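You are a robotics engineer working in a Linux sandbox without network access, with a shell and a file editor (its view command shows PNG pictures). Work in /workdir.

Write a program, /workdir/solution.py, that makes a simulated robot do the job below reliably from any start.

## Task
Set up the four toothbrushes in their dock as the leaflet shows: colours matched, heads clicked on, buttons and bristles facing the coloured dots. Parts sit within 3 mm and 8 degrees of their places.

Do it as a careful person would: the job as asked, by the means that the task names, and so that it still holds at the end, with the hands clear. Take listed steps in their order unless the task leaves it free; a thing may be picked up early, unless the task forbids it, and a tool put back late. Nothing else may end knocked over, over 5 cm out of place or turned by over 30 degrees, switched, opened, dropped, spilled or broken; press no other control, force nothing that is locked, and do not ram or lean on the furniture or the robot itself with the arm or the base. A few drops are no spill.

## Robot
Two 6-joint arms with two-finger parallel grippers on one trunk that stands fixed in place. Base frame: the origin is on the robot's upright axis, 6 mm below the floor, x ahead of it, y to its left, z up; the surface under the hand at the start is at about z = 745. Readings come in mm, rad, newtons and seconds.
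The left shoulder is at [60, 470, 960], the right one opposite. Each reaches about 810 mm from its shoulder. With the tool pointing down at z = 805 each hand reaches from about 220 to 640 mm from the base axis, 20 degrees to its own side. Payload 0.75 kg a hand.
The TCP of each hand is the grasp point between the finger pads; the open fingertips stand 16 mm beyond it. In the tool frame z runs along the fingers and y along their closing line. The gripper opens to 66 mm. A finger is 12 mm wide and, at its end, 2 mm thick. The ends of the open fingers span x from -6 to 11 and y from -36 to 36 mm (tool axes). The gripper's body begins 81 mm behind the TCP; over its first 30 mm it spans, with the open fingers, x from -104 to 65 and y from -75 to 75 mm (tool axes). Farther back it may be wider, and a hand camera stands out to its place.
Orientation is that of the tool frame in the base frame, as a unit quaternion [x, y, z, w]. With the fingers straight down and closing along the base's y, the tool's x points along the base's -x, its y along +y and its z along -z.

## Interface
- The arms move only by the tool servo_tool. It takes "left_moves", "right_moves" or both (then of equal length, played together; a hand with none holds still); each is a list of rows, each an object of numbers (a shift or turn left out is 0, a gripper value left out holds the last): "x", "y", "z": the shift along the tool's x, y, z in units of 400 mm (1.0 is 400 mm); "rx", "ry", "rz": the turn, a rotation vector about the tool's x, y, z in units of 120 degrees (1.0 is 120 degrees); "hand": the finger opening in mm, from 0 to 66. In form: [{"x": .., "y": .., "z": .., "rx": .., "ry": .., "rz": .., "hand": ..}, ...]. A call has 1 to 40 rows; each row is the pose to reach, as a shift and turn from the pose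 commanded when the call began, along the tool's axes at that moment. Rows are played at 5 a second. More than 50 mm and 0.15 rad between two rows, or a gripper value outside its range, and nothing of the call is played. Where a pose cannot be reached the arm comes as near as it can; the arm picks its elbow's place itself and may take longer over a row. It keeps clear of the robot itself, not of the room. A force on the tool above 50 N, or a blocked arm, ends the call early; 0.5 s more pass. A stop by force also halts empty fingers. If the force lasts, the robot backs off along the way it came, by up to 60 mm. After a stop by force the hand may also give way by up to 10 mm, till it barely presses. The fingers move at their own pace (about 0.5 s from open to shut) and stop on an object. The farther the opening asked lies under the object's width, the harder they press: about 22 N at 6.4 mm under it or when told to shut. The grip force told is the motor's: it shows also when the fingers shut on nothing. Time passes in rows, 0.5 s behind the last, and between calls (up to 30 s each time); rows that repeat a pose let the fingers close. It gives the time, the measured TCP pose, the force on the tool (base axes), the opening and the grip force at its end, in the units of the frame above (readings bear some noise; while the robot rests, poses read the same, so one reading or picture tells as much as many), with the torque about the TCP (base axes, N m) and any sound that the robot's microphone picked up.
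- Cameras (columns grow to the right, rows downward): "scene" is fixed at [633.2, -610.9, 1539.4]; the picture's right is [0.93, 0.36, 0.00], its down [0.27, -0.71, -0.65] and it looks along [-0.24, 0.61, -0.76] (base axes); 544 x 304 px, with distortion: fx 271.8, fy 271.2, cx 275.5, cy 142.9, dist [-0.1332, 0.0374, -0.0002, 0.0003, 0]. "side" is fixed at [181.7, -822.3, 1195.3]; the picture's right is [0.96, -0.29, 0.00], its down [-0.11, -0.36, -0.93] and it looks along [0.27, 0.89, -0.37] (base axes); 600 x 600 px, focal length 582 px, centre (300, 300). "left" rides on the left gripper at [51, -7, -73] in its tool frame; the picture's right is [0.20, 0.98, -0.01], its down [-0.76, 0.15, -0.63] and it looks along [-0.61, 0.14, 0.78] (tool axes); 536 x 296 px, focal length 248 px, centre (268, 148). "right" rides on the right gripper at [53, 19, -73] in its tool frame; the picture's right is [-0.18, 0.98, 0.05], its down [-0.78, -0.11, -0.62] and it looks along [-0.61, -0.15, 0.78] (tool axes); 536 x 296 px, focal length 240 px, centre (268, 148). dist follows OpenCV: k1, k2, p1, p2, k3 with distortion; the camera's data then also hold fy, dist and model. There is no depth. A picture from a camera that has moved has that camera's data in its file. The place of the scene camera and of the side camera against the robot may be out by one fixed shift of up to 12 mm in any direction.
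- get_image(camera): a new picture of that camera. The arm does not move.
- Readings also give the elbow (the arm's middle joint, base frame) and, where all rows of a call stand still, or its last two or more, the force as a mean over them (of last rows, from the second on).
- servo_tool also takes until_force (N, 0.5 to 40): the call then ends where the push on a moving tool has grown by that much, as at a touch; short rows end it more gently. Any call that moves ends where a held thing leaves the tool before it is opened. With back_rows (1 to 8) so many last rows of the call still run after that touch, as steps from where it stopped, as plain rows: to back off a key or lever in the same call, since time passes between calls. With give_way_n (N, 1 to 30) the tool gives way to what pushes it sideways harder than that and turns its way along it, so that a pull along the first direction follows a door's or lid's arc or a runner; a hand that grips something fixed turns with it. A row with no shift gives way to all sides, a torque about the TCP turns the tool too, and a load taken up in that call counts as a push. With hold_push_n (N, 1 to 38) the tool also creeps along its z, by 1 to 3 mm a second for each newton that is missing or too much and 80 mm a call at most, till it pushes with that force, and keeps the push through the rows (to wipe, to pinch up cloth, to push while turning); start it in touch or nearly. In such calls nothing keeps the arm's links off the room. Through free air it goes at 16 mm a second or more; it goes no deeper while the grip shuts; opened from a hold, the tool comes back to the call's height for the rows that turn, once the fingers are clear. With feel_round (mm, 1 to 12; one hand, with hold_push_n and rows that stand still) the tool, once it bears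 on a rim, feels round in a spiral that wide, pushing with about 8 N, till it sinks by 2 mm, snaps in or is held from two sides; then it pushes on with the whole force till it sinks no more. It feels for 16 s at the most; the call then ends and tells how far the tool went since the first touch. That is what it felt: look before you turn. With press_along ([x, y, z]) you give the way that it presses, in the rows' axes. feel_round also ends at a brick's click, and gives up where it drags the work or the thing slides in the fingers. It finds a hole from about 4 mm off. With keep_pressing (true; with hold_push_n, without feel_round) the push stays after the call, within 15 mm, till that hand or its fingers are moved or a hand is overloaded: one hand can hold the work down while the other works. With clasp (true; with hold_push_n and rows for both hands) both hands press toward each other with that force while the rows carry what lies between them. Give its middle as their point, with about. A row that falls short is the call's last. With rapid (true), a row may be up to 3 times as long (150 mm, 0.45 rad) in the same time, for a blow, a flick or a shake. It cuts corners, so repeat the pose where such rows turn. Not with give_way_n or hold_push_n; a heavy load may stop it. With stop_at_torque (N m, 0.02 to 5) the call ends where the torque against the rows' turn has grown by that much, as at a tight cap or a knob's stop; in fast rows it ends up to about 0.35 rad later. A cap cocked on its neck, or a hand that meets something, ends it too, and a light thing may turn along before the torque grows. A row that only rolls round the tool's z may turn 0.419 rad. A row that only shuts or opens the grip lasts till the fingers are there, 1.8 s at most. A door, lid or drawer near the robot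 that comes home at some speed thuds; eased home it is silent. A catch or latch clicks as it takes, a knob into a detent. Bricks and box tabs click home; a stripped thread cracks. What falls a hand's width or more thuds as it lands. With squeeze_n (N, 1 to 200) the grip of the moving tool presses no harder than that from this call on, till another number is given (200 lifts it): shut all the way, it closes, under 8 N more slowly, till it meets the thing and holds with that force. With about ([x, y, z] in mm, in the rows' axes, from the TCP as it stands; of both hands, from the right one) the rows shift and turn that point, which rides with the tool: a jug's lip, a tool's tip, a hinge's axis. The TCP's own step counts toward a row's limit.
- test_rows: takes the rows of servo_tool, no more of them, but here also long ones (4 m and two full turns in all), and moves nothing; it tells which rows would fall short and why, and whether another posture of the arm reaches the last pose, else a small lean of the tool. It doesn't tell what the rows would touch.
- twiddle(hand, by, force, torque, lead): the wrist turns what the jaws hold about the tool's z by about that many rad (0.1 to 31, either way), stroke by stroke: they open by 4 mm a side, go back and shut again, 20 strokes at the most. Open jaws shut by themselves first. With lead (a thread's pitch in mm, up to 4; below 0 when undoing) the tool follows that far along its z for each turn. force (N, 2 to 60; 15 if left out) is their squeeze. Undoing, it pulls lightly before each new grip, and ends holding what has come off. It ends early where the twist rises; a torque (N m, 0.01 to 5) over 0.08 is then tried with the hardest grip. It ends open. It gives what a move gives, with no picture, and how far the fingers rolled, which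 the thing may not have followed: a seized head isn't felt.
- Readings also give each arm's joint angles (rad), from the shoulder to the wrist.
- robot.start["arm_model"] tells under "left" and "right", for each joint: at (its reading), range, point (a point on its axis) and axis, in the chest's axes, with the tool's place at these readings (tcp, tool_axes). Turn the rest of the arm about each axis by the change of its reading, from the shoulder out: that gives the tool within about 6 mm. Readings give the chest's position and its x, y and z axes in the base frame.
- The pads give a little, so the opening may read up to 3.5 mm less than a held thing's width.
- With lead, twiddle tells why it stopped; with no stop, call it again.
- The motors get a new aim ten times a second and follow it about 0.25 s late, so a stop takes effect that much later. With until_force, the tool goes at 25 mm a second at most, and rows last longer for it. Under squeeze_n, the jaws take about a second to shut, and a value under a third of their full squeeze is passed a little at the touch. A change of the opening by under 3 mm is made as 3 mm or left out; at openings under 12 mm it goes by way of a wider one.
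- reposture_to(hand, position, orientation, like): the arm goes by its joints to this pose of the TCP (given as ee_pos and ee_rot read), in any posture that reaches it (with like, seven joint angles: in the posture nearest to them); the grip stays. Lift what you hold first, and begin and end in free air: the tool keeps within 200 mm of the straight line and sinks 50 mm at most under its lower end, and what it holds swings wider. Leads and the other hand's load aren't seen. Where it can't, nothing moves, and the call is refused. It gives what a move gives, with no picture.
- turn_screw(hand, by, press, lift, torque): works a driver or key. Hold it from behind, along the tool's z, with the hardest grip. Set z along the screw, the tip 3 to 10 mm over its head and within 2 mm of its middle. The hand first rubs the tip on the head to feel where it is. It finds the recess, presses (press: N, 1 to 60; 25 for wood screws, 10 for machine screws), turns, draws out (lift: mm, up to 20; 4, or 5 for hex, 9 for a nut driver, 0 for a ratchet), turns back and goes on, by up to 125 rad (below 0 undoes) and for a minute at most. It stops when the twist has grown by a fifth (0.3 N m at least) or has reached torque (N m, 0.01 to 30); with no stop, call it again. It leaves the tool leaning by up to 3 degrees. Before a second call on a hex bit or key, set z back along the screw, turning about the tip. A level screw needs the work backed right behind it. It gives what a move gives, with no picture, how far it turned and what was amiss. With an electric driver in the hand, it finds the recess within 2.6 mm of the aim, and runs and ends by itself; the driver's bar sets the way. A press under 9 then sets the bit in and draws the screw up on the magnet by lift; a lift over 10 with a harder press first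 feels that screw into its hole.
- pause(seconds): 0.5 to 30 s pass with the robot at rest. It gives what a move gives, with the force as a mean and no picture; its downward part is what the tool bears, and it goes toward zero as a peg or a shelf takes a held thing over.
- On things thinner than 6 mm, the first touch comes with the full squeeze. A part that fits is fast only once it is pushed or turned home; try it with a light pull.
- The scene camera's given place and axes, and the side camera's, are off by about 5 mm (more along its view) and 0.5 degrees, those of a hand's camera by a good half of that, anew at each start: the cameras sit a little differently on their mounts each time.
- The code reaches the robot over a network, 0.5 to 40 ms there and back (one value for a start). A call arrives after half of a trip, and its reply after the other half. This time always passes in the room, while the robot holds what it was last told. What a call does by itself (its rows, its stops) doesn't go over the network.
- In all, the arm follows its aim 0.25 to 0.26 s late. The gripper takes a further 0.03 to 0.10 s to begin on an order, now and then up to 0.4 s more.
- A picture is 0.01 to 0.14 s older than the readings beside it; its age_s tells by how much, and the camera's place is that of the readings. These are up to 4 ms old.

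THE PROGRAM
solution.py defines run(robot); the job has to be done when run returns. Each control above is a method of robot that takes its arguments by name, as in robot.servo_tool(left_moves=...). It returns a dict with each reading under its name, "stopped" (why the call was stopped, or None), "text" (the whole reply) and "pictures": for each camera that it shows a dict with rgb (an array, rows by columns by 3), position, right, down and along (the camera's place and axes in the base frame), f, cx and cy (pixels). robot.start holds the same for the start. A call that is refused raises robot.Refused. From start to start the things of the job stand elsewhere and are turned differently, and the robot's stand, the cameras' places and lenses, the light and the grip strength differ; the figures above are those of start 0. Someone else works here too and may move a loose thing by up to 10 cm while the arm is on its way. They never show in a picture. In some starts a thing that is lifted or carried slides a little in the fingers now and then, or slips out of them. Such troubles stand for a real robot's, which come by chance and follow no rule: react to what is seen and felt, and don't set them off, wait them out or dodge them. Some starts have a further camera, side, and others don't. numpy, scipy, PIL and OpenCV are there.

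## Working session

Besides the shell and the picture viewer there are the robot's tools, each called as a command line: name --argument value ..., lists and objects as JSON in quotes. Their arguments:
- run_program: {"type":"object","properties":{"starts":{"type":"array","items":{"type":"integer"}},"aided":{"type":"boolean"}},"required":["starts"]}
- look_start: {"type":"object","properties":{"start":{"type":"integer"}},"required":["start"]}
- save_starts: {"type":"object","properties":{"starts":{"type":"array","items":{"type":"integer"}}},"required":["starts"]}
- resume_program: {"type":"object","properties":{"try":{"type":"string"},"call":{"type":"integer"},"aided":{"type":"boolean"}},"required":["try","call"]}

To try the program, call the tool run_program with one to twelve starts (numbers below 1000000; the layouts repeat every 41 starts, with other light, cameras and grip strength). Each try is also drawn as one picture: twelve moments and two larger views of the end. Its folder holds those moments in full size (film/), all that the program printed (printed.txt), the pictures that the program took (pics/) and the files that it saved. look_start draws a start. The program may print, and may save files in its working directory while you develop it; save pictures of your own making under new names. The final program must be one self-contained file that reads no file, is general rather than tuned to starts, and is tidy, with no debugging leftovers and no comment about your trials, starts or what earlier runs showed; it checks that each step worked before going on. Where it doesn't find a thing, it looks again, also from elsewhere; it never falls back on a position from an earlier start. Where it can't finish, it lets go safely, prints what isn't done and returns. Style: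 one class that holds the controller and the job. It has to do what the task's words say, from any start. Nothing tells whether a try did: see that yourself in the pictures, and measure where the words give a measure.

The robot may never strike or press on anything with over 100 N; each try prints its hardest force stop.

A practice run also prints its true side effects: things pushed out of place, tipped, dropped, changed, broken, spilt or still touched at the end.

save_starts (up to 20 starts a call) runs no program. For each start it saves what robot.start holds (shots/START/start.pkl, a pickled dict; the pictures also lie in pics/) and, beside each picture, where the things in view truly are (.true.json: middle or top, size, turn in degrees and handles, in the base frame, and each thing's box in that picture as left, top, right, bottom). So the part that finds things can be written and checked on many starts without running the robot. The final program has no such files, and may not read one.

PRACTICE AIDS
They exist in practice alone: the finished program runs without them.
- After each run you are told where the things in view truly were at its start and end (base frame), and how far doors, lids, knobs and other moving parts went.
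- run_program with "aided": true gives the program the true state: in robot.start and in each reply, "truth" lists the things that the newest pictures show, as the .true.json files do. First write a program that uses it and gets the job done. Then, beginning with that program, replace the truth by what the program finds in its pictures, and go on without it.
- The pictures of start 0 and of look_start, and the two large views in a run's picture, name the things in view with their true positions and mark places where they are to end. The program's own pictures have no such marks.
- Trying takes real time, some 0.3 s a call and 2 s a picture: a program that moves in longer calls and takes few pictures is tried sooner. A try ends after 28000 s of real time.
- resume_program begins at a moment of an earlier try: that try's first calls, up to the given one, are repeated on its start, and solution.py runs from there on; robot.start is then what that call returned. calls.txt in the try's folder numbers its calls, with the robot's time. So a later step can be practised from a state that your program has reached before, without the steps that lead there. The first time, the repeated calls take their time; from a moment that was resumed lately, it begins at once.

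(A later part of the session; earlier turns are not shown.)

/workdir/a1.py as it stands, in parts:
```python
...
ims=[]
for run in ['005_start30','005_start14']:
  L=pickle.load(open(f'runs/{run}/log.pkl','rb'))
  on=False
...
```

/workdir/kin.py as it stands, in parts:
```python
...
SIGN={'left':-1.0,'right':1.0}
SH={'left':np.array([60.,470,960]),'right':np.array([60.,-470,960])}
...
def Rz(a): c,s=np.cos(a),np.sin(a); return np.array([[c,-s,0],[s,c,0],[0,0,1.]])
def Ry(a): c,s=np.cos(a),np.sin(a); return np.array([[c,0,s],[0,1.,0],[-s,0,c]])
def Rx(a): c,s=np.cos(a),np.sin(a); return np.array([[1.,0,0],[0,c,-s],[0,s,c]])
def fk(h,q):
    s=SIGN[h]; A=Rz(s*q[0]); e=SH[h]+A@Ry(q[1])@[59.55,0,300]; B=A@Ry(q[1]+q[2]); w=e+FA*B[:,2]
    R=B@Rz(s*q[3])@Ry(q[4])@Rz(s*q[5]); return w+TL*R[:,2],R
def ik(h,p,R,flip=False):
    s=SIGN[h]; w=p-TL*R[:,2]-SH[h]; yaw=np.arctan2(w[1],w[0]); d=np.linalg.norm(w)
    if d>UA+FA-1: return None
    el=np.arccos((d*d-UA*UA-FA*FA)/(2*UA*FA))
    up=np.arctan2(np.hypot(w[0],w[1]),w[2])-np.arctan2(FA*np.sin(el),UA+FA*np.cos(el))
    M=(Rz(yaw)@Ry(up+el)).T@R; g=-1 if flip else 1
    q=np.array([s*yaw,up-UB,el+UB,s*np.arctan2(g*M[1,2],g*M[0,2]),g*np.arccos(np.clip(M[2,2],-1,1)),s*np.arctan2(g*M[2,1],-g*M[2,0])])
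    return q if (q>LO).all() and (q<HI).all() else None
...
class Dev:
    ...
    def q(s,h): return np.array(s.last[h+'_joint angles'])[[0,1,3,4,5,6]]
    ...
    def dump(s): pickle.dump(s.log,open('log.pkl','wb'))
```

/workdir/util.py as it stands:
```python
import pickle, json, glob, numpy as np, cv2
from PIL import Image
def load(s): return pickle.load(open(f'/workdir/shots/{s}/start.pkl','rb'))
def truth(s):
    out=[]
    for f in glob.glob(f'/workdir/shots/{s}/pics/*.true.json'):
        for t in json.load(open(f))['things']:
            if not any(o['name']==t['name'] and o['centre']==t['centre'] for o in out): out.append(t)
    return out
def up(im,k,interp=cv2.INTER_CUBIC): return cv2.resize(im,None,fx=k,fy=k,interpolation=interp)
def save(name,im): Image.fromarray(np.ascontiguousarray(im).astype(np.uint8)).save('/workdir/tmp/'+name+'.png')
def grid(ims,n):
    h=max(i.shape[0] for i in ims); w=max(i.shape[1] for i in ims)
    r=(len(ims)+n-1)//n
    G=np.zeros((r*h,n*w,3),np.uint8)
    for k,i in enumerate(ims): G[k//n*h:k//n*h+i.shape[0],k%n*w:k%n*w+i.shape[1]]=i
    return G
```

View /workdir/tmp/a.png

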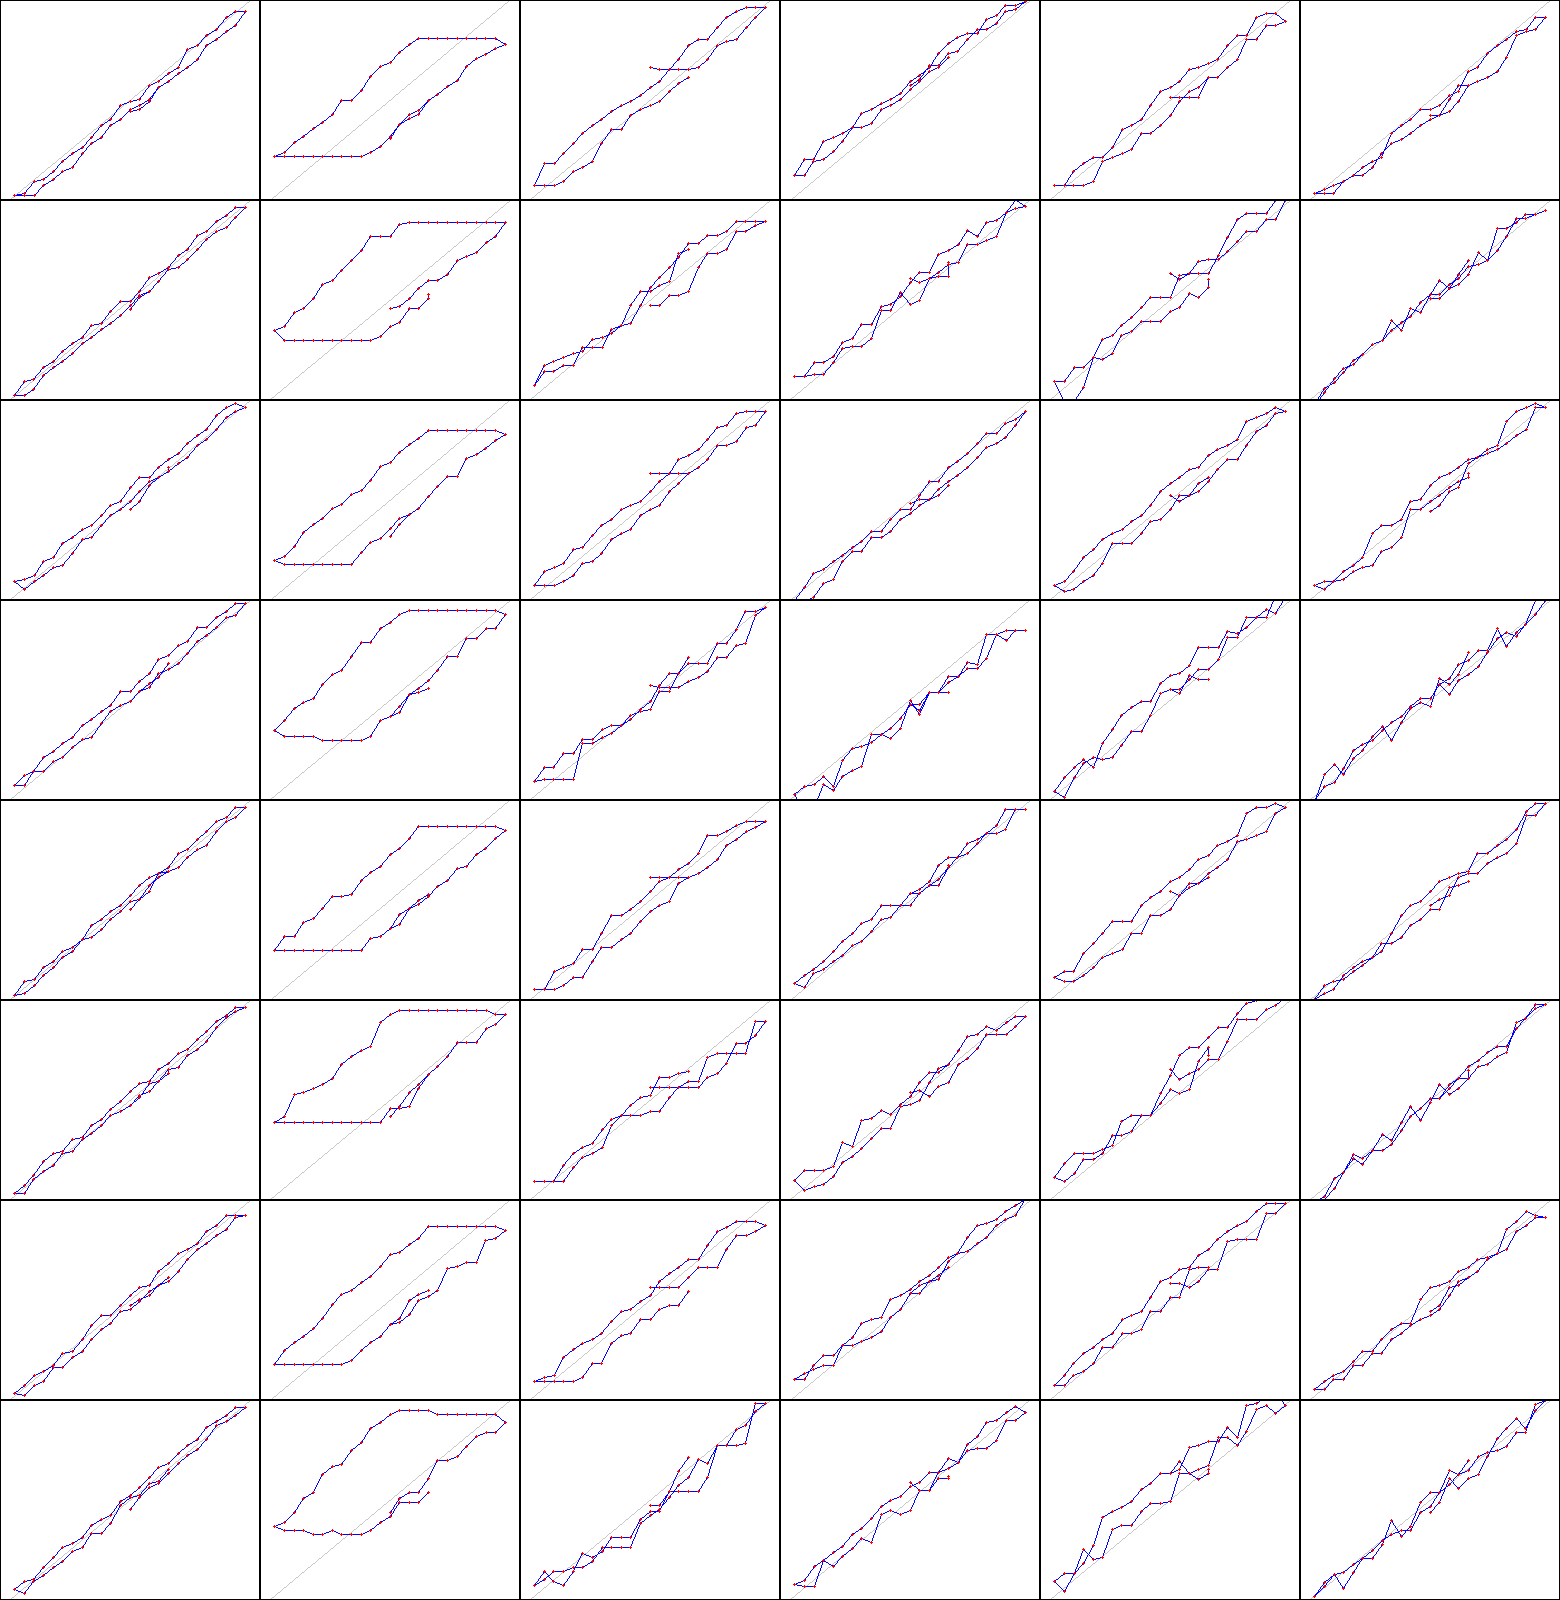

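```bash
cd /workdir; cat > a2.py <<'E'
from util import *; from kin import *
np.set_printoptions(suppress=True,linewidth=200,precision=1)
L=pickle.load(open(f'runs/005_start30/log.pkl','rb'))
idx=[i for i,l in enumerate(L) if l[0]=='mark']
for l in L[idx[2]+44:idx[3]]+L[idx[4]+3:idx[4]+6]:
    h='left'; r=l[2]; p,R=l[3][h]
    print(r['t'],np.array(r[h+'_ee_pos'])-p, (np.array(r[h+'_joint angles'])[[0,1,3,4,5,6]]*1000), ik(h,p,R)*1000, np.array(r[h+'_ee_pos'])-fk(h,np.array(r[h+'_joint angles'])[[0,1,3,4,5,6]])[0],r[h+'_force'])
P=[l[2]['pictures'][l[1]]['rgb'] for l in L if l[0]=='pic']
save('a',grid([p[::-1,::-1] for p in P[2:34:3]],3))
E
python3 a2.py
```

```text
92.1 [1.1 0.8 2. ] [ 871.  679.  815. -360.  864.  466.] [ 872.9  679.   818.8 -357.   861.8  466.3] [-0.3 -0.4  0.5] [-1.5, 1.2, 0.5]
92.8 [1.3 1.5 3.1] [ 874.  679.  824. -356.  866.  476.] [ 876.9  683.   822.8 -353.   865.8  470.3] [-0.1 -0.6  0.8] [2.7, -2.9, 2.3]
93.5 [0.2 1.4 5.9] [ 878.  679.  826. -342.  871.  471.] [ 880.9  687.   826.8 -349.   869.8  474.3] [-0.1  0.2  0.7] [-3.4, 5.1, -1.7]
94.3 [0.3 1.8 6.8] [ 881.  679.  836. -342.  871.  482.] [ 884.9  691.   830.8 -345.   873.8  478.3] [-0.5 -0.5  0.8] [2.4, -1.9, 2.0]
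95.1 [0.4 1.8 6.2] [ 885.  681.  843. -333.  871.  480.] [ 888.9  695.   834.8 -341.   877.8  482.3] [ 0.2  0.1 -0.1] [-3.8, 5.0, -0.4]
96.0 [0.9 1.8 7.7] [ 890.  686.  843. -339.  876.  489.] [ 892.9  699.   838.8 -337.   881.8  486.3] [-0.2  0.  -0. ] [-0.3, 1.3, 1.3]
96.7 [0.9 0.9 8.8] [ 895.  688.  846. -337.  878.  496.] [ 896.9  703.   842.8 -333.   885.8  490.3] [-0.2 -0.2 -1. ] [0.9, -1.2, 2.3]
97.4 [1.  0.9 9. ] [ 897.  695.  848. -326.  885.  492.] [ 900.9  707.   846.8 -329.   889.8  494.3] [-0.3 -0.5  1. ] [-0.6, 0.4, 0.8]
98.2 [0.6 1.6 7.7] [ 902.  695.  862. -325.  883.  499.] [ 904.9  711.   850.8 -325.   893.8  498.3] [-0.1  0.1  0.5] [0.4, -1.2, 1.8]
98.9 [0.2 0.7 8. ] [ 908.  700.  864. -325.  888.  506.] [ 908.9  715.   854.8 -321.   897.8  502.3] [-0.1 -0.2  0.5] [-1.1, 2.7, 0.1]
101.5 [-1.   0.4  5.7] [ 908.  702.  864. -318.  892.  506.] [ 908.9  715.   854.8 -321.   897.8  502.3] [-0.3 -0.4  0.4] [-2.4, 2.4, 0.2]
104.0 [-1.   0.4  5.7] [ 908.  702.  864. -318.  892.  506.] [ 908.9  715.   854.8 -321.   897.8  502.3] [-0.3 -0.4  0.4] [-2.1, 2.3, -0.6]
106.5 [-1.   0.4  5.7] [ 908.  702.  864. -318.  892.  506.] [ 908.9  715.   854.8 -321.   897.8  502.3] [-0.3 -0.4  0.4] [-2.4, 2.7, -0.1]
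253.6 [ -2.5   2.9 -26.5] [ 223. -550. 2033.   23. 1658.  227.] [ 257.3 -526.5 1928.5    0.  1739.6  257.3] [ 0.4  0.  -0. ] [2.9, -0.6, 3.3]
254.3 [ -2.5   2.9 -26.5] [ 223. -550. 2033.   23. 1658.  227.] [ 257.3 -526.5 1928.5    0.  1739.6  257.3] [ 0.4  0.  -0. ] [4.1, -1.5, 3.1]
255.1 [ -2.5   2.9 -26.5] [ 223. -550. 2033.   23. 1658.  227.] [ 257.3 -526.5 1928.5    0.  1739.6  257.3] [ 0.4  0.  -0. ] [2.7, -1.7, 2.2]
```

View /workdir/tmp/a.png

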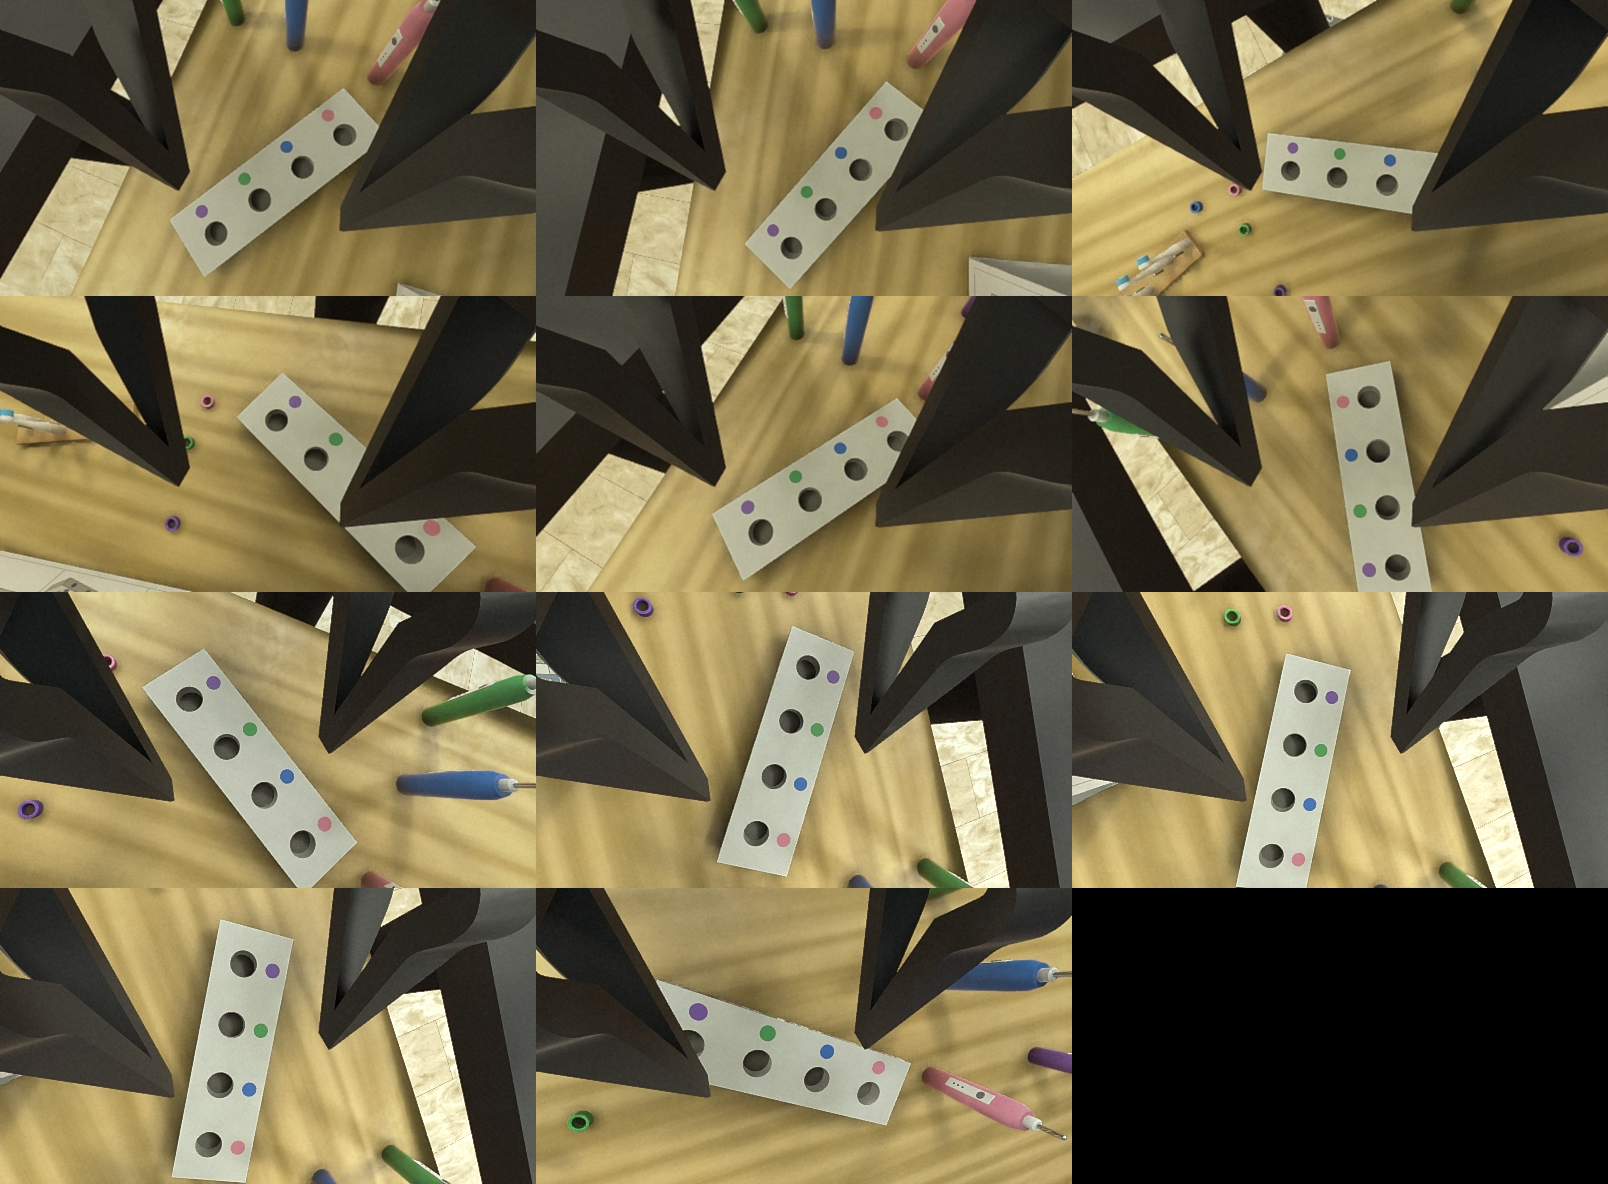

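```bash
cd /workdir; cat > a3.py <<'E'
from util import *; from kin import *
from scipy.optimize import least_squares
import sys
np.set_printoptions(suppress=True,linewidth=200,precision=2)
def cam(p): return np.array(p['position']),np.stack([p['right'],p['down'],p['along']],1)
def proj(p,c,R,X):
    Y=(X-c)@R; return Y[...,:2]/Y[...,2:]*p['f']+[p['cx']-.5,p['cy']-.5]
def samp(im,xy):
    return cv2.remap(im,xy[...,0].astype(np.float32),xy[...,1].astype(np.float32),cv2.INTER_CUBIC,borderMode=cv2.BORDER_REPLICATE)
def edges(im,pt,n,reach):
    t=np.arange(-reach-1,reach+1.01,.5); S=samp(im,pt[:,None]+n[:,None]*t[None,:,None])
    G=np.linalg.norm(S[:,2:]-S[:,:-2],axis=2); t=t[1:-1]
    k=np.clip(G.argmax(1),1,len(t)-2); i=np.arange(len(k)); a,b,c=G[i,k-1],G[i,k],G[i,k+1]
    return t[k]+.5*np.clip(.5*(a-c)/np.minimum(a-2*b+c,-1e-6),-1,1),b
def model(g):
    pitch,hy,hr,dy,dr,L,W=g; a=np.linspace(0,2*np.pi,24,endpoint=False); u=np.stack([np.cos(a),np.sin(a),0*a],1); tn=np.stack([-np.sin(a),np.cos(a),0*a],1)
    P=[];T=[]
    for k in (-1.5,-.5,.5,1.5):
        P+=[[k*pitch,hy,0]+hr*u,[k*pitch,dy,0]+dr*u]; T+=[tn,tn]
    for s in(-1,1):
        x=np.linspace(-.48,.48,50); P.append(np.stack([x*L,0*x+s*W/2,0*x],1)); T.append(np.tile([1,0,0],(50,1)))
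        x=np.linspace(-.45,.45,16); P.append(np.stack([0*x+s*L/2,x*W,0*x],1)); T.append(np.tile([0,1,0],(16,1)))
    return np.concatenate(P),np.concatenate(T)
g0=np.array([66,8,14.2,-24,8,276,80.])
out={}
for run in ['005_start30','005_start14','005_start33']:
    L=pickle.load(open(f'runs/{run}/log.pkl','rb'))
    d=[t for t in L[0][2]['truth'] if 'dock' in t['name']][0]; sc=d['size'][0]/276
    Rd=Rz(np.radians(d['yaw'])); pd=np.array(d['centre'])+[0,0,15*sc]
    W=lambda X:pd+sc*X@Rd.T
    V=[]
    masks={h:np.max([l[2]['pictures'][h]['rgb'].max(2) for l in L if l[0]=='pic' and l[1]==h],0) for h in SIGN}
    for i,l in enumerate(L):
        if l[0]!='pic' or l[1] not in SIGN: continue
        h=l[1]; p=l[2]['pictures'][h]; im=p['rgb'].astype(np.float32); c,R=cam(p)
        ok=cv2.erode((masks[h]>125).astype(np.uint8),np.ones((9,9)))
        ok[:3]=0;ok[-3:]=0;ok[:,:3]=0;ok[:,-3:]=0
        wh=cv2.GaussianBlur(im.min(2)-.7*(im.max(2)-im.min(2)),(0,0),1.5)
        P,T=model(g0); N=np.cross(T,[0,0,1.]); N[192:]*=-np.sign((N[192:]*P[192:]).sum(1))[:,None]
        best=[]
        for roll in np.radians(np.arange(-6,6.1,1.5)):
          for z in(-8,0,8):
            A=proj(p,c+z*R[:,2],R@Rz(roll),W(P+3*N))[::2]; B=proj(p,c+z*R[:,2],R@Rz(roll),W(P-3*N))[::2]
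            sh=np.stack(np.meshgrid(np.arange(-36,37,2.),np.arange(-36,37,2.)),-1).reshape(-1,1,2)
            s=np.clip(samp(wh,A+sh)-samp(wh,B+sh),-40,40).sum(1); k=s.argmax(); best.append((s[k],roll,z,*sh[k,0]))
        _,roll,z,sx,sy=max(best)
        R1=R@Rz(roll)@Ry(-sx/p['f'])@Rx(sy/p['f']); x=np.r_[z*R[:,2],Rot.from_matrix(R1@R.T).as_rotvec()]
        pose=lambda x,c=c,R=R:(c+x[:3],Rot.from_rotvec(x[3:]).as_matrix()@R)
        for reach in(6,4,3,2,1.5):
            pt=proj(p,*pose(x),W(P)); t=proj(p,*pose(x),W(P+.1*T))-pt; n=np.stack([t[:,1],-t[:,0]],1); n/=np.linalg.norm(n,axis=1)[:,None]
            o,st=edges(im,pt,n,reach); m=(st>8)&(samp(ok,pt[None])[0]>0); e=pt+o[:,None]*n
            f=lambda x,g=g0,p=p,pose=pose,e=e,n=n,m=m:((proj(p,*pose(x),W(model(g)[0]))-e)*n).sum(1)[m]
            x=least_squares(f,x,loss='cauchy',f_scale=reach/5,x_scale=[1,1,1,.004,.004,.004]).x
        V.append(dict(h=h,f=f,x=x,c=c,R=R,read=L[i-1][2],prev=L[i-2][2],med=np.median(abs(f(x)))))
    print([round(v['med'],2) for v in V])
    V=[v for v in V if v['med']<.3]
    def F(z): return np.concatenate([v['f'](z[6+6*i:12+6*i],np.r_[z[:5],276,z[5]]) for i,v in enumerate(V[::3])])
    r=least_squares(F,np.concatenate([g0[[0,1,2,3,4,6]]]+[v['x'] for v in V[::3]]),loss='cauchy',f_scale=.2,x_scale='jac',max_nfev=15)
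    print(run,sc,r.x[:6],np.median(abs(r.fun)))
    g=np.r_[r.x[:5],276,r.x[5]]
    for v in V:
        v['x']=least_squares(lambda x:v['f'](x,g),v['x'],loss='cauchy',f_scale=.2,x_scale='jac').x; del v['f']
    out[run]=V
pickle.dump(out,open('tmp/poses.pkl','wb'))
for v in out['005_start30']:
    h=v['h']; p=np.array(v['read'][h+'_ee_pos']); Rt=Rot.from_quat(v['read'][h+'_ee_rot']).as_matrix(); dR=Rot.from_rotvec(v['x'][3:]).as_matrix()
    dp=v['c']+v['x'][:3]+dR@(p-v['c'])-p
    print(h[0],np.array(v['read'][h+'_joint angles'])[[0,1,3,4,5,6]],'base',dp.round(1),np.degrees(v['x'][3:]).round(1),'tool',(Rt.T@dp).round(1),np.degrees(Rt.T@v['x'][3:]).round(1))
E
time python3 a3.py
```

```text
[np.float64(0.19), np.float64(0.21), np.float64(0.18), np.float64(0.18), np.float64(0.2), np.float64(0.2), np.float64(0.19), np.float64(0.17), np.float64(0.13), np.float64(0.17), np.float64(0.14), np.float64(0.15), np.float64(0.17), np.float64(0.18), np.float64(0.22), np.float64(0.21), np.float64(0.11), np.float64(0.11), np.float64(0.1), np.float64(0.09), np.float64(0.11), np.float64(0.13), np.float64(0.11), np.float64(0.1), np.float64(0.11), np.float64(0.12), np.float64(0.11), np.float64(0.12), np.float64(0.11), np.float64(0.08), np.float64(0.12), np.float64(0.1)]
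005_start30 1.0 [ 65.96   8.    13.95 -24.01   7.81  80.28] 0.09325100930947147
[np.float64(0.17), np.float64(0.16), np.float64(0.17), np.float64(0.18), np.float64(0.18), np.float64(0.16), np.float64(0.14), np.float64(0.14), np.float64(0.2), np.float64(0.17), np.float64(0.18), np.float64(0.16), np.float64(0.12), np.float64(0.16), np.float64(0.16), np.float64(0.15), np.float64(0.33), np.float64(0.37), np.float64(0.31), np.float64(0.35), np.float64(0.3), np.float64(0.38), np.float64(0.45), np.float64(0.37), np.float64(0.44), np.float64(0.41), np.float64(0.35), np.float64(0.44), np.float64(0.31), np.float64(0.41), np.float64(0.26), np.float64(0.48)]
005_start14 0.9565217391304348 [ 65.96   7.96  13.94 -23.98   7.81  80.39] 0.07986207649311053
[np.float64(0.28), np.float64(0.26), np.float64(0.3), np.float64(0.25), np.float64(0.19), np.float64(0.29), np.float64(0.29), np.float64(0.47), np.float64(0.28), np.float64(0.29), np.float64(0.24), np.float64(0.2), np.float64(0.28), np.float64(0.34), np.float64(0.26), np.float64(0.27), np.float64(0.34), np.float64(0.38), np.float64(0.25), np.float64(0.31), np.float64(0.26), np.float64(0.27), np.float64(0.28), np.float64(0.25), np.float64(0.26), np.float64(0.29), np.float64(0.24), np.float64(0.34), np.float64(0.22), np.float64(0.25), np.float64(0.27), np.float64(0.25)]
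005_start33 1.039855072463768 [ 65.94   7.99  13.77 -23.93   7.66  80.54] 0.08423081237237591
l [0.71 0.47 1.32 0.4  0.94 2.32] base [-3.  -3.5 -2.7] [ 0.7 -1.9  0.3] tool [1.  3.6 3.8] [ 1.9 -0.3  0.8]
l [0.79 0.51 1.13 0.1  1.07 2.9 ] base [-2.6 -3.9 -0.6] [ 0.4 -2.4  0.5] tool [1.4 4.3 1.3] [2.2 0.9 0.5]
l [ 0.84  0.77  0.76 -0.    1.89 -0.04] base [-0.2 -2.9 -2. ] [ 0.9 -2.2  0.7] tool [-2.6 -2.   1.4] [-2.  -0.7 -1.3]
l [0.64 0.33 1.56 0.69 0.9  1.89] base [-3.7 -3.7 -4.6] [ 1.2 -1.4  0.2] tool [-0.1  3.8  5.8] [ 1.2 -1.1  0.8]
l [ 0.97  0.87  0.56 -0.37  1.73 -1.52] base [-1.8 -4.6  2.2] [ 0.3 -2.9  0.7] tool [-3.2  2.4 -3.6] [-1.3  2.5 -1.2]
l [0.82 0.63 1.07 0.39 1.42 1.64] base [-1.4 -3.3 -3.9] [ 0.9 -1.9  0.6] tool [ 1.7 -1.1  4.9] [ 1.1 -1.9 -0.3]
l [ 0.93  0.22  1.74 -0.49  0.55 -2.42] base [-3.9 -7.8  2.2] [-0.6 -1.8 -0.9] tool [ 2.   8.7 -1.2] [-0.3  1.9  1. ]
l [0.68 0.79 0.74 0.47 1.47 1.85] base [-2.6 -2.8 -4.7] [ 1.  -1.8  1.1] tool [0.9 1.4 5.8] [ 1.6 -1.6 -0.4]
l [ 1.15  0.22  1.9  -1.11  0.62 -1.55] base [ -7.2 -11.8   3.4] [-0.9 -1.6 -1.6] tool [ 1.  13.7 -3.8] [-1.4  1.8  0.9]
l [ 1.01  0.82  0.77 -0.48  1.32 -1.97] base [-2.2 -6.5  3.9] [-0.  -2.7  0.2] tool [-0.5  6.3 -4.7] [-0.2  2.7 -0.3]
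l [0.78 0.86 0.63 0.12 1.31 2.79] base [-1.8 -3.9 -1. ] [ 0.5 -2.3  1. ] tool [2.1 3.3 1.9] [ 2.5  0.5 -0.1]
l [0.83 0.62 1.14 0.16 1.04 2.71] base [-1.8 -4.5 -1.2] [ 0.5 -2.   0.3] tool [2.9 3.3 2.4] [2.  0.3 0.5]
l [0.82 0.63 1.03 0.18 1.16 2.62] base [-2.1 -4.  -1.2] [ 0.5 -2.2  0.6] tool [2.7 3.  2.3] [2.3 0.2 0.3]
l [0.68 0.47 1.33 0.4  1.07 2.12] base [-3.4 -2.5 -3.3] [ 0.8 -2.1  0.3] tool [0.8 3.4 4. ] [ 2.  -0.8  0.6]
l [ 0.86  0.36  1.52 -0.08  0.6  -3.02] base [-3.6 -6.9  1.3] [-0.  -2.  -0.3] tool [2.6 7.5 0.4] [0.9 1.4 1.1]
l [0.56 0.83 0.76 0.67 1.73 1.32] base [-4.  -2.9 -7.2] [ 1.7 -1.5  1. ] tool [-0.7  0.5  8.7] [ 0.3 -2.3 -1. ]
r [ 1.16  0.51  1.38 -0.78  0.72 -2.  ] base [-3.  -2.1  5.7] [-0.8 -0.   2.7] tool [ 1.7  0.5 -6.5] [ 1.5 -0.3 -2.4]
r [ 1.03  0.51  1.23 -0.2   0.78 -2.84] base [-0.6 -0.8  7.6] [-0.2 -1.2  2.4] tool [ 3.7  0.2 -6.7] [ 0.7  0.7 -2.5]
r [ 0.96  0.74  0.87 -0.18  1.06 -2.79] base [1.4 0.  7.5] [ 0.1 -0.5  2.7] tool [ 4.6  0.9 -6.1] [ 1.1  0.5 -2.4]
r [0.65 0.82 0.78 0.7  1.28 1.87] base [4.6 0.5 8.1] [ 1.  -1.8  1.2] tool [ 5.   4.5 -6.4] [-0.7  0.6 -2.2]
r [ 0.94  0.57  1.16 -0.14  0.74 -2.94] base [ 0.6 -0.9  8.1] [-0.1 -1.   2.3] tool [ 4.9  1.1 -6.5] [ 0.8  0.6 -2.3]
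r [0.74 0.86 0.68 0.55 1.21 2.17] base [4.1 0.7 8.2] [ 0.9 -1.6  1.5] tool [ 5.5  4.  -6.2] [-0.4  0.7 -2.2]
r [ 1.14  0.54  1.22 -0.7   0.99 -1.97] base [-2.9 -0.6  5.5] [-0.9  0.1  2.9] tool [ 1.6 -0.  -6. ] [ 1.3 -0.3 -2.7]
r [ 1.08  0.45  1.44 -0.7   0.54 -2.22] base [-3.2 -2.3  6.3] [-0.7 -0.6  2.5] tool [ 2.3 -0.1 -7. ] [ 1.3  0.  -2.4]
r [0.81 0.57 1.13 0.48 0.98 2.25] base [ 2.3 -0.1  8.1] [ 0.6 -1.9  1.5] tool [ 4.8  2.4 -6.5] [-0.7  0.7 -2.3]
r [ 0.96  0.97  0.3  -0.01  2.04 -0.01] base [-3.8  1.8  4.7] [ 1.4 -0.1  2.9] tool [ 1.5  4.1 -4.6] [-0.2 -1.3 -2.9]
r [0.6  0.58 1.27 0.78 1.01 1.74] base [ 5.6 -1.5  7.3] [ 0.5 -1.8  0.9] tool [ 3.6  5.5 -6.6] [-0.7  0.4 -2. ]
r [0.78 0.6  1.23 0.63 0.83 2.09] base [ 4.3 -1.7  7.9] [ 0.3 -1.8  1.2] tool [ 4.2  4.5 -6.8] [-0.5  0.5 -2. ]
r [ 1.04  0.53  1.36 -0.29  0.62 -2.7 ] base [ 0.  -1.4  7.6] [-0.2 -0.8  2.4] tool [ 4.   1.  -6.6] [ 0.9  0.5 -2.3]
r [ 0.98  0.32  1.82 -0.88  0.24 -2.12] base [-4.1 -2.2  6.7] [-0.7 -0.7  2.5] tool [ 2.2 -1.1 -7.8] [ 1.2  0.1 -2.4]
r [ 1.26  0.69  1.23 -0.96  1.09 -1.5 ] base [-4.7 -1.4  3.8] [-1.4  0.7  2.7] tool [-0.1  1.2 -6.1] [ 1.3 -0.7 -2.8]
r [ 1.04  0.69  1.09 -0.42  0.95 -2.3 ] base [-0.1 -0.5  7. ] [-0.3 -0.1  2.8] tool [ 3.5  0.5 -6. ] [ 1.3  0.  -2.5]
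real	0m27.768s
user	0m33.071s
sys	0m2.307s
```

```bash
cd /workdir; python3 - <<'E'
s=open('a3.py').read()
s=s.replace("o,st=edges(im,pt,n,reach); m=(st>8)","o,st=edges(255*(im/255)**2.2,pt,n,reach); m=(st>6)")
s=s.replace("v['x']=least_squares(lambda x:v['f'](x,g),v['x'],loss='cauchy',f_scale=.2,x_scale='jac').x; del v['f']","r=least_squares(lambda x:v['f'](x,g),v['x'],loss='cauchy',f_scale=.2,x_scale='jac'); v['x']=r.x; v['H']=r.jac.T@r.jac; del v['f']")
s=s.replace("v['med']<.3]","v['med']<.5]").replace("[round(v['med'],2) for v in V]","np.array([v['med'] for v in V])")
s=s[:s.index("for v in out['005")]
open('a3.py','w').write(s)
E
python3 a3.py; cat > a4.py <<'E'
from util import *; from kin import *
np.set_printoptions(suppress=True,linewidth=200,precision=2)
out=pickle.load(open('tmp/poses.pkl','rb'))
def chain(h,q):
    s=SIGN[h]; A=Rz(s*q[0]); e=SH[h]+A@Ry(q[1])@[59.55,0,300]; B=A@Ry(q[1]+q[2]); w=e+FA*B[:,2]
    C=B@Rz(s*q[3]); R=C@Ry(q[4])@Rz(s*q[5])
    return np.array([SH[h],SH[h],e,w,w,w]),np.array([[0,0,s],A[:,1],A[:,1],s*B[:,2],C[:,1],s*R[:,2]]),w+TL*R[:,2],R
def cols(v):
    h=v['h']; p=np.array(v['read'][h+'_ee_pos']); q=np.array(v['read'][h+'_joint angles'])[[0,1,3,4,5,6]]; qp=np.array(v['prev'].get(h+'_joint angles',[0]*7))[[0,1,3,4,5,6]]
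    P,A,t,R=chain(h,q); c=v['c']
    rot=lambda a,o:np.r_[np.cross(a,c-o),a]
    J=np.array([rot(a,o) for a,o in zip(A,P)])
    ms=[(.8,.3*P[1]+.7*P[2],1),(.75,.4*P[2]+.6*P[3],2),(.9,P[3]+90*R[:,2]-10*R[:,0],5)]
    tau=np.array([sum(m*9.81e-3*np.cross(x-P[j],[0,0,-1])@A[j] for m,x,k in ms if j<=k) for j in range(6)])
    I=np.eye(3); tr=lambda a:np.r_[a,0,0,0]; d=np.radians(1)
    return dict(off=J*d,sag=(J*tau[:,None]*d)[1:5],camt=np.array([tr(a) for a in R.T]),camr=np.array([rot(a,c)*d for a in R.T[:2]]),
       back=J*np.sign(q-qp)[:,None]*d,gback=(J*np.tanh(tau*20)[:,None]*d)[3:],base=np.array([tr(a) for a in I]),baser=np.array([rot(a,P[0])*d for a in I[:2]]),
       link=np.array([tr((P[2]-P[1])/306),tr((P[3]-P[2])/300)]))
for names in [['off','camt'],['off','camt','camr'],['off','camt','camr','sag'],['off','camt','camr','sag','base'],['off','camt','camr','sag','base','gback'],['off','camt','camr','sag','base','back'],['off','camt','camr','sag','base','baser','link']]:
  print(names)
  for run,V in out.items():
    for h in SIGN:
        A=[];b=[];C=[]
        for v in V:
            if v['h']!=h: continue
            c=cols(v); M=np.concatenate([c[n] for n in names]).T
            cov=np.linalg.inv(v['H'])*.3**2+np.diag([.1]*3+[.0003]*3)**2; Wt=np.linalg.cholesky(np.linalg.inv(cov)).T
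            A.append(Wt@M); b.append(Wt@v['x']); C.append((M,v['x']))
        A=np.concatenate(A); b=np.concatenate(b); x=np.linalg.solve(A.T@A+np.eye(A.shape[1])/9,A.T@b)
        res=np.array([y-M@x for M,y in C])
        print(' ',run[-2:],h[0],'chi %.1f'%np.std(A@x-b),'mm %.2f deg %.2f'%(res[:,:3].std(),np.degrees(res[:,3:].std())),x if len(names) in(4,6) else '')
E
python3 a4.py
```

```text
[0.08 0.08 0.11 0.08 0.09 0.1  0.12 0.08 0.08 0.07 0.07 0.07 0.08 0.08 0.1  0.09 0.08 0.08 0.06 0.06 0.08 0.1  0.08 0.07 0.09 0.09 0.08 0.1  0.08 0.07 0.1  0.07]
005_start30 1.0 [ 65.98   7.99  14.13 -23.99   7.91  80.11] 0.07018185337190885
[0.07 0.06 0.1  0.08 0.1  0.1  0.07 0.06 0.08 0.09 0.07 0.06 0.06 0.07 0.06 0.06 0.12 0.15 0.13 0.13 0.13 0.14 0.16 0.13 0.16 0.13 0.18 0.14 0.14 0.15 0.11 0.17]
005_start14 0.9565217391304348 [ 66.01   7.99  14.09 -24.06   7.87  80.14] 0.0775694219269906
[0.11 0.08 0.11 0.1  0.07 0.1  0.1  0.08 0.09 0.11 0.09 0.1  0.11 0.1  0.11 0.08 0.11 0.15 0.11 0.13 0.11 0.1  0.09 0.11 0.11 0.11 0.1  0.11 0.11 0.11 0.13 0.12]
005_start33 1.039855072463768 [ 66.     8.01  14.06 -24.02   7.84  80.16] 0.06943801671756418
['off', 'camt']
  30 l chi 2.7 mm 2.29 deg 0.37 
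  30 r chi 1.5 mm 0.91 deg 0.15 
  14 l chi 1.4 mm 0.81 deg 0.16 Traceback (most recent call last):
  File "/workdir/a4.py", line 26, in <module>
    c=cols(v); M=np.concatenate([c[n] for n in names]).T
  File "/workdir/a4.py", line 9, in cols
    h=v['h']; p=np.array(v['read'][h+'_ee_pos']); q=np.array(v['read'][h+'_joint angles'])[[0,1,3,4,5,6]]; qp=np.array(v['prev'].get(h+'_joint angles',[0]*7))[[0,1,3,4,5,6]]
                                                                                                                       ^^^^^^^^^^^^^
AttributeError: 'NoneType' object has no attribute 'get'
```

```bash
cd /workdir; sed -i "s/v\['prev'\].get/(v['prev'] or {}).get/" a4.py; python3 a4.py
```

```text
['off', 'camt']
  30 l chi 2.7 mm 2.29 deg 0.37 
  30 r chi 1.5 mm 0.91 deg 0.15 
  14 l chi 1.4 mm 0.81 deg 0.16 
  14 r chi 2.0 mm 1.29 deg 0.24 
  33 l chi 2.2 mm 1.02 deg 0.19 
  33 r chi 1.5 mm 0.84 deg 0.18 
['off', 'camt', 'camr']
  30 l chi 1.8 mm 1.12 deg 0.19 
  30 r chi 1.1 mm 0.51 deg 0.09 
  14 l chi 1.2 mm 0.60 deg 0.11 
  14 r chi 1.9 mm 1.33 deg 0.22 
  33 l chi 2.2 mm 0.95 deg 0.16 
  33 r chi 1.3 mm 0.72 deg 0.17 
['off', 'camt', 'camr', 'sag']
  30 l chi 1.7 mm 0.90 deg 0.16 [ 1.28 -0.31 -0.58 -2.49 -0.89  1.86 -1.58  0.37  0.81  0.46  0.51  0.02  0.17  0.43  0.09]
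  30 r chi 1.0 mm 0.51 deg 0.09 [-0.06 -0.5   0.62  0.56 -1.37 -2.7   4.36  2.94 -6.26  0.24 -0.2   0.02  0.04 -0.02 -0.06]
  14 l chi 0.9 mm 0.55 deg 0.11 [ 1.53  0.93 -0.76 -3.66  0.3  -0.39  0.8   2.04 -7.56  0.2   0.04 -0.04  0.    0.01 -0.04]
  14 r chi 1.5 mm 1.01 deg 0.15 [-0.66 -1.37  1.17  2.56 -0.89 -5.32  0.42 -0.55 -4.44 -0.04 -0.4   0.07 -0.1  -0.36 -0.45]
  33 l chi 1.7 mm 0.82 deg 0.14 [ 1.28 -1.12  0.18 -1.78 -2.02 -0.04 -0.64  0.91  1.99  0.11 -0.1   0.08  0.07  0.62  0.17]
  33 r chi 1.0 mm 0.57 deg 0.13 [ 0.22  0.59  0.23 -1.16  0.73 -0.37 -3.59  0.3   3.66  0.02  0.16 -0.03 -0.16 -0.32  0.11]
['off', 'camt', 'camr', 'sag', 'base']
  30 l chi 0.9 mm 0.79 deg 0.15 
  30 r chi 0.7 mm 0.44 deg 0.08 
  14 l chi 0.8 mm 0.52 deg 0.10 
  14 r chi 0.8 mm 0.75 deg 0.14 
  33 l chi 0.9 mm 0.43 deg 0.08 
  33 r chi 0.7 mm 0.32 deg 0.06 
['off', 'camt', 'camr', 'sag', 'base', 'gback']
  30 l chi 0.9 mm 0.76 deg 0.15 [ 0.53  0.12 -0.45 -2.48 -0.85  1.22 -1.04  0.05  0.64  0.1   0.4  -0.02  0.02  0.08  0.08 -7.21 -3.11 -2.34  0.04  0.02  0.71]
  30 r chi 0.7 mm 0.45 deg 0.08 [ 0.18  0.1   0.34  0.57 -1.42 -2.52  3.85  2.56 -5.12  0.07 -0.19 -0.01  0.04 -0.02  0.    1.12 -3.01  2.32 -0.    0.01  0.1 ]
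  14 l chi 0.8 mm 0.52 deg 0.10 [ 1.15  0.7  -0.5  -3.64  0.26 -0.72  0.49  1.95 -6.56  0.02  0.04 -0.02 -0.01  0.15 -0.02 -1.83 -2.71  1.02  0.    0.    0.07]
  14 r chi 0.8 mm 0.75 deg 0.14 [-0.74 -0.01  0.36  2.61 -2.62 -5.39  1.16 -0.29 -2.36  0.04 -0.33 -0.01 -0.05  0.07  0.07 -2.77 -3.17  3.59 -0.01  1.53 -0.2 ]
  33 l chi 0.9 mm 0.42 deg 0.08 [ 0.48  0.23 -0.44 -1.78 -1.93 -0.78 -0.26  1.14  0.05 -0.19 -0.14  0.    0.03  0.01 -0.   -7.92 -2.76 -0.22  0.02 -0.    0.48]
  33 r chi 0.7 mm 0.32 deg 0.06 [ 0.4   0.2   0.1  -1.12  0.71 -0.2  -3.93  0.26  4.11 -0.05  0.25 -0.   -0.04  0.09 -0.    2.66 -0.01  1.33 -0.01  0.02 -0.14]
['off', 'camt', 'camr', 'sag', 'base', 'back']
  30 l chi 0.8 mm 0.75 deg 0.15 [ 0.51  0.   -0.35 -2.48 -0.84  1.2  -1.17  0.02  0.86  0.09  0.39 -0.01  0.01  0.15  0.15 -7.23 -3.37 -2.17 -0.    0.    0.01 -0.02  0.02  0.01]
  30 r chi 0.7 mm 0.44 deg 0.08 [ 0.14  0.07  0.28  0.57 -1.46 -2.55  3.97  2.52 -4.97  0.09 -0.22 -0.01  0.07 -0.1  -0.03  0.78 -2.87  2.04  0.01  0.   -0.04 -0.01 -0.04  0.01]
  14 l chi 0.7 mm 0.53 deg 0.11 [ 1.19  0.76 -0.65 -3.64  0.26 -0.68  0.49  1.94 -6.62  0.03  0.04 -0.02  0.02  0.15 -0.02 -1.74 -2.37  1.18 -0.01  0.01  0.01 -0.01  0.01  0.  ]
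  14 r chi 0.7 mm 0.72 deg 0.13 [-0.7  -0.09  0.3   2.62 -1.11 -5.36  1.1  -0.38 -2.1   0.02 -0.28 -0.01 -0.02  0.21  0.17 -2.26 -3.31  4.13  0.01  0.01  0.01  0.01  0.01 -0.01]
  33 l chi 0.9 mm 0.41 deg 0.08 [ 0.43  0.12 -0.31 -1.77 -1.93 -0.83 -0.15  1.11 -0.08 -0.22 -0.17  0.01  0.02 -0.01 -0.04 -8.17 -3.25 -0.72 -0.01 -0.01 -0.02 -0.01  0.01  0.  ]
  33 r chi 0.6 mm 0.30 deg 0.06 [ 0.43  0.14  0.05 -1.11  0.72 -0.18 -4.01  0.28  4.12 -0.06  0.27 -0.   -0.02  0.11  0.08  3.07  0.04  1.27 -0.   -0.01 -0.02 -0.   -0.   -0.02]
['off', 'camt', 'camr', 'sag', 'base', 'baser', 'link']
  30 l chi 0.6 mm 0.43 deg 0.08 
  30 r chi 0.6 mm 0.36 deg 0.07 
  14 l chi 0.7 mm 0.53 deg 0.10 
  14 r chi 0.7 mm 0.65 deg 0.12 
  33 l chi 0.9 mm 0.42 deg 0.08 
  33 r chi 0.7 mm 0.26 deg 0.05 
```

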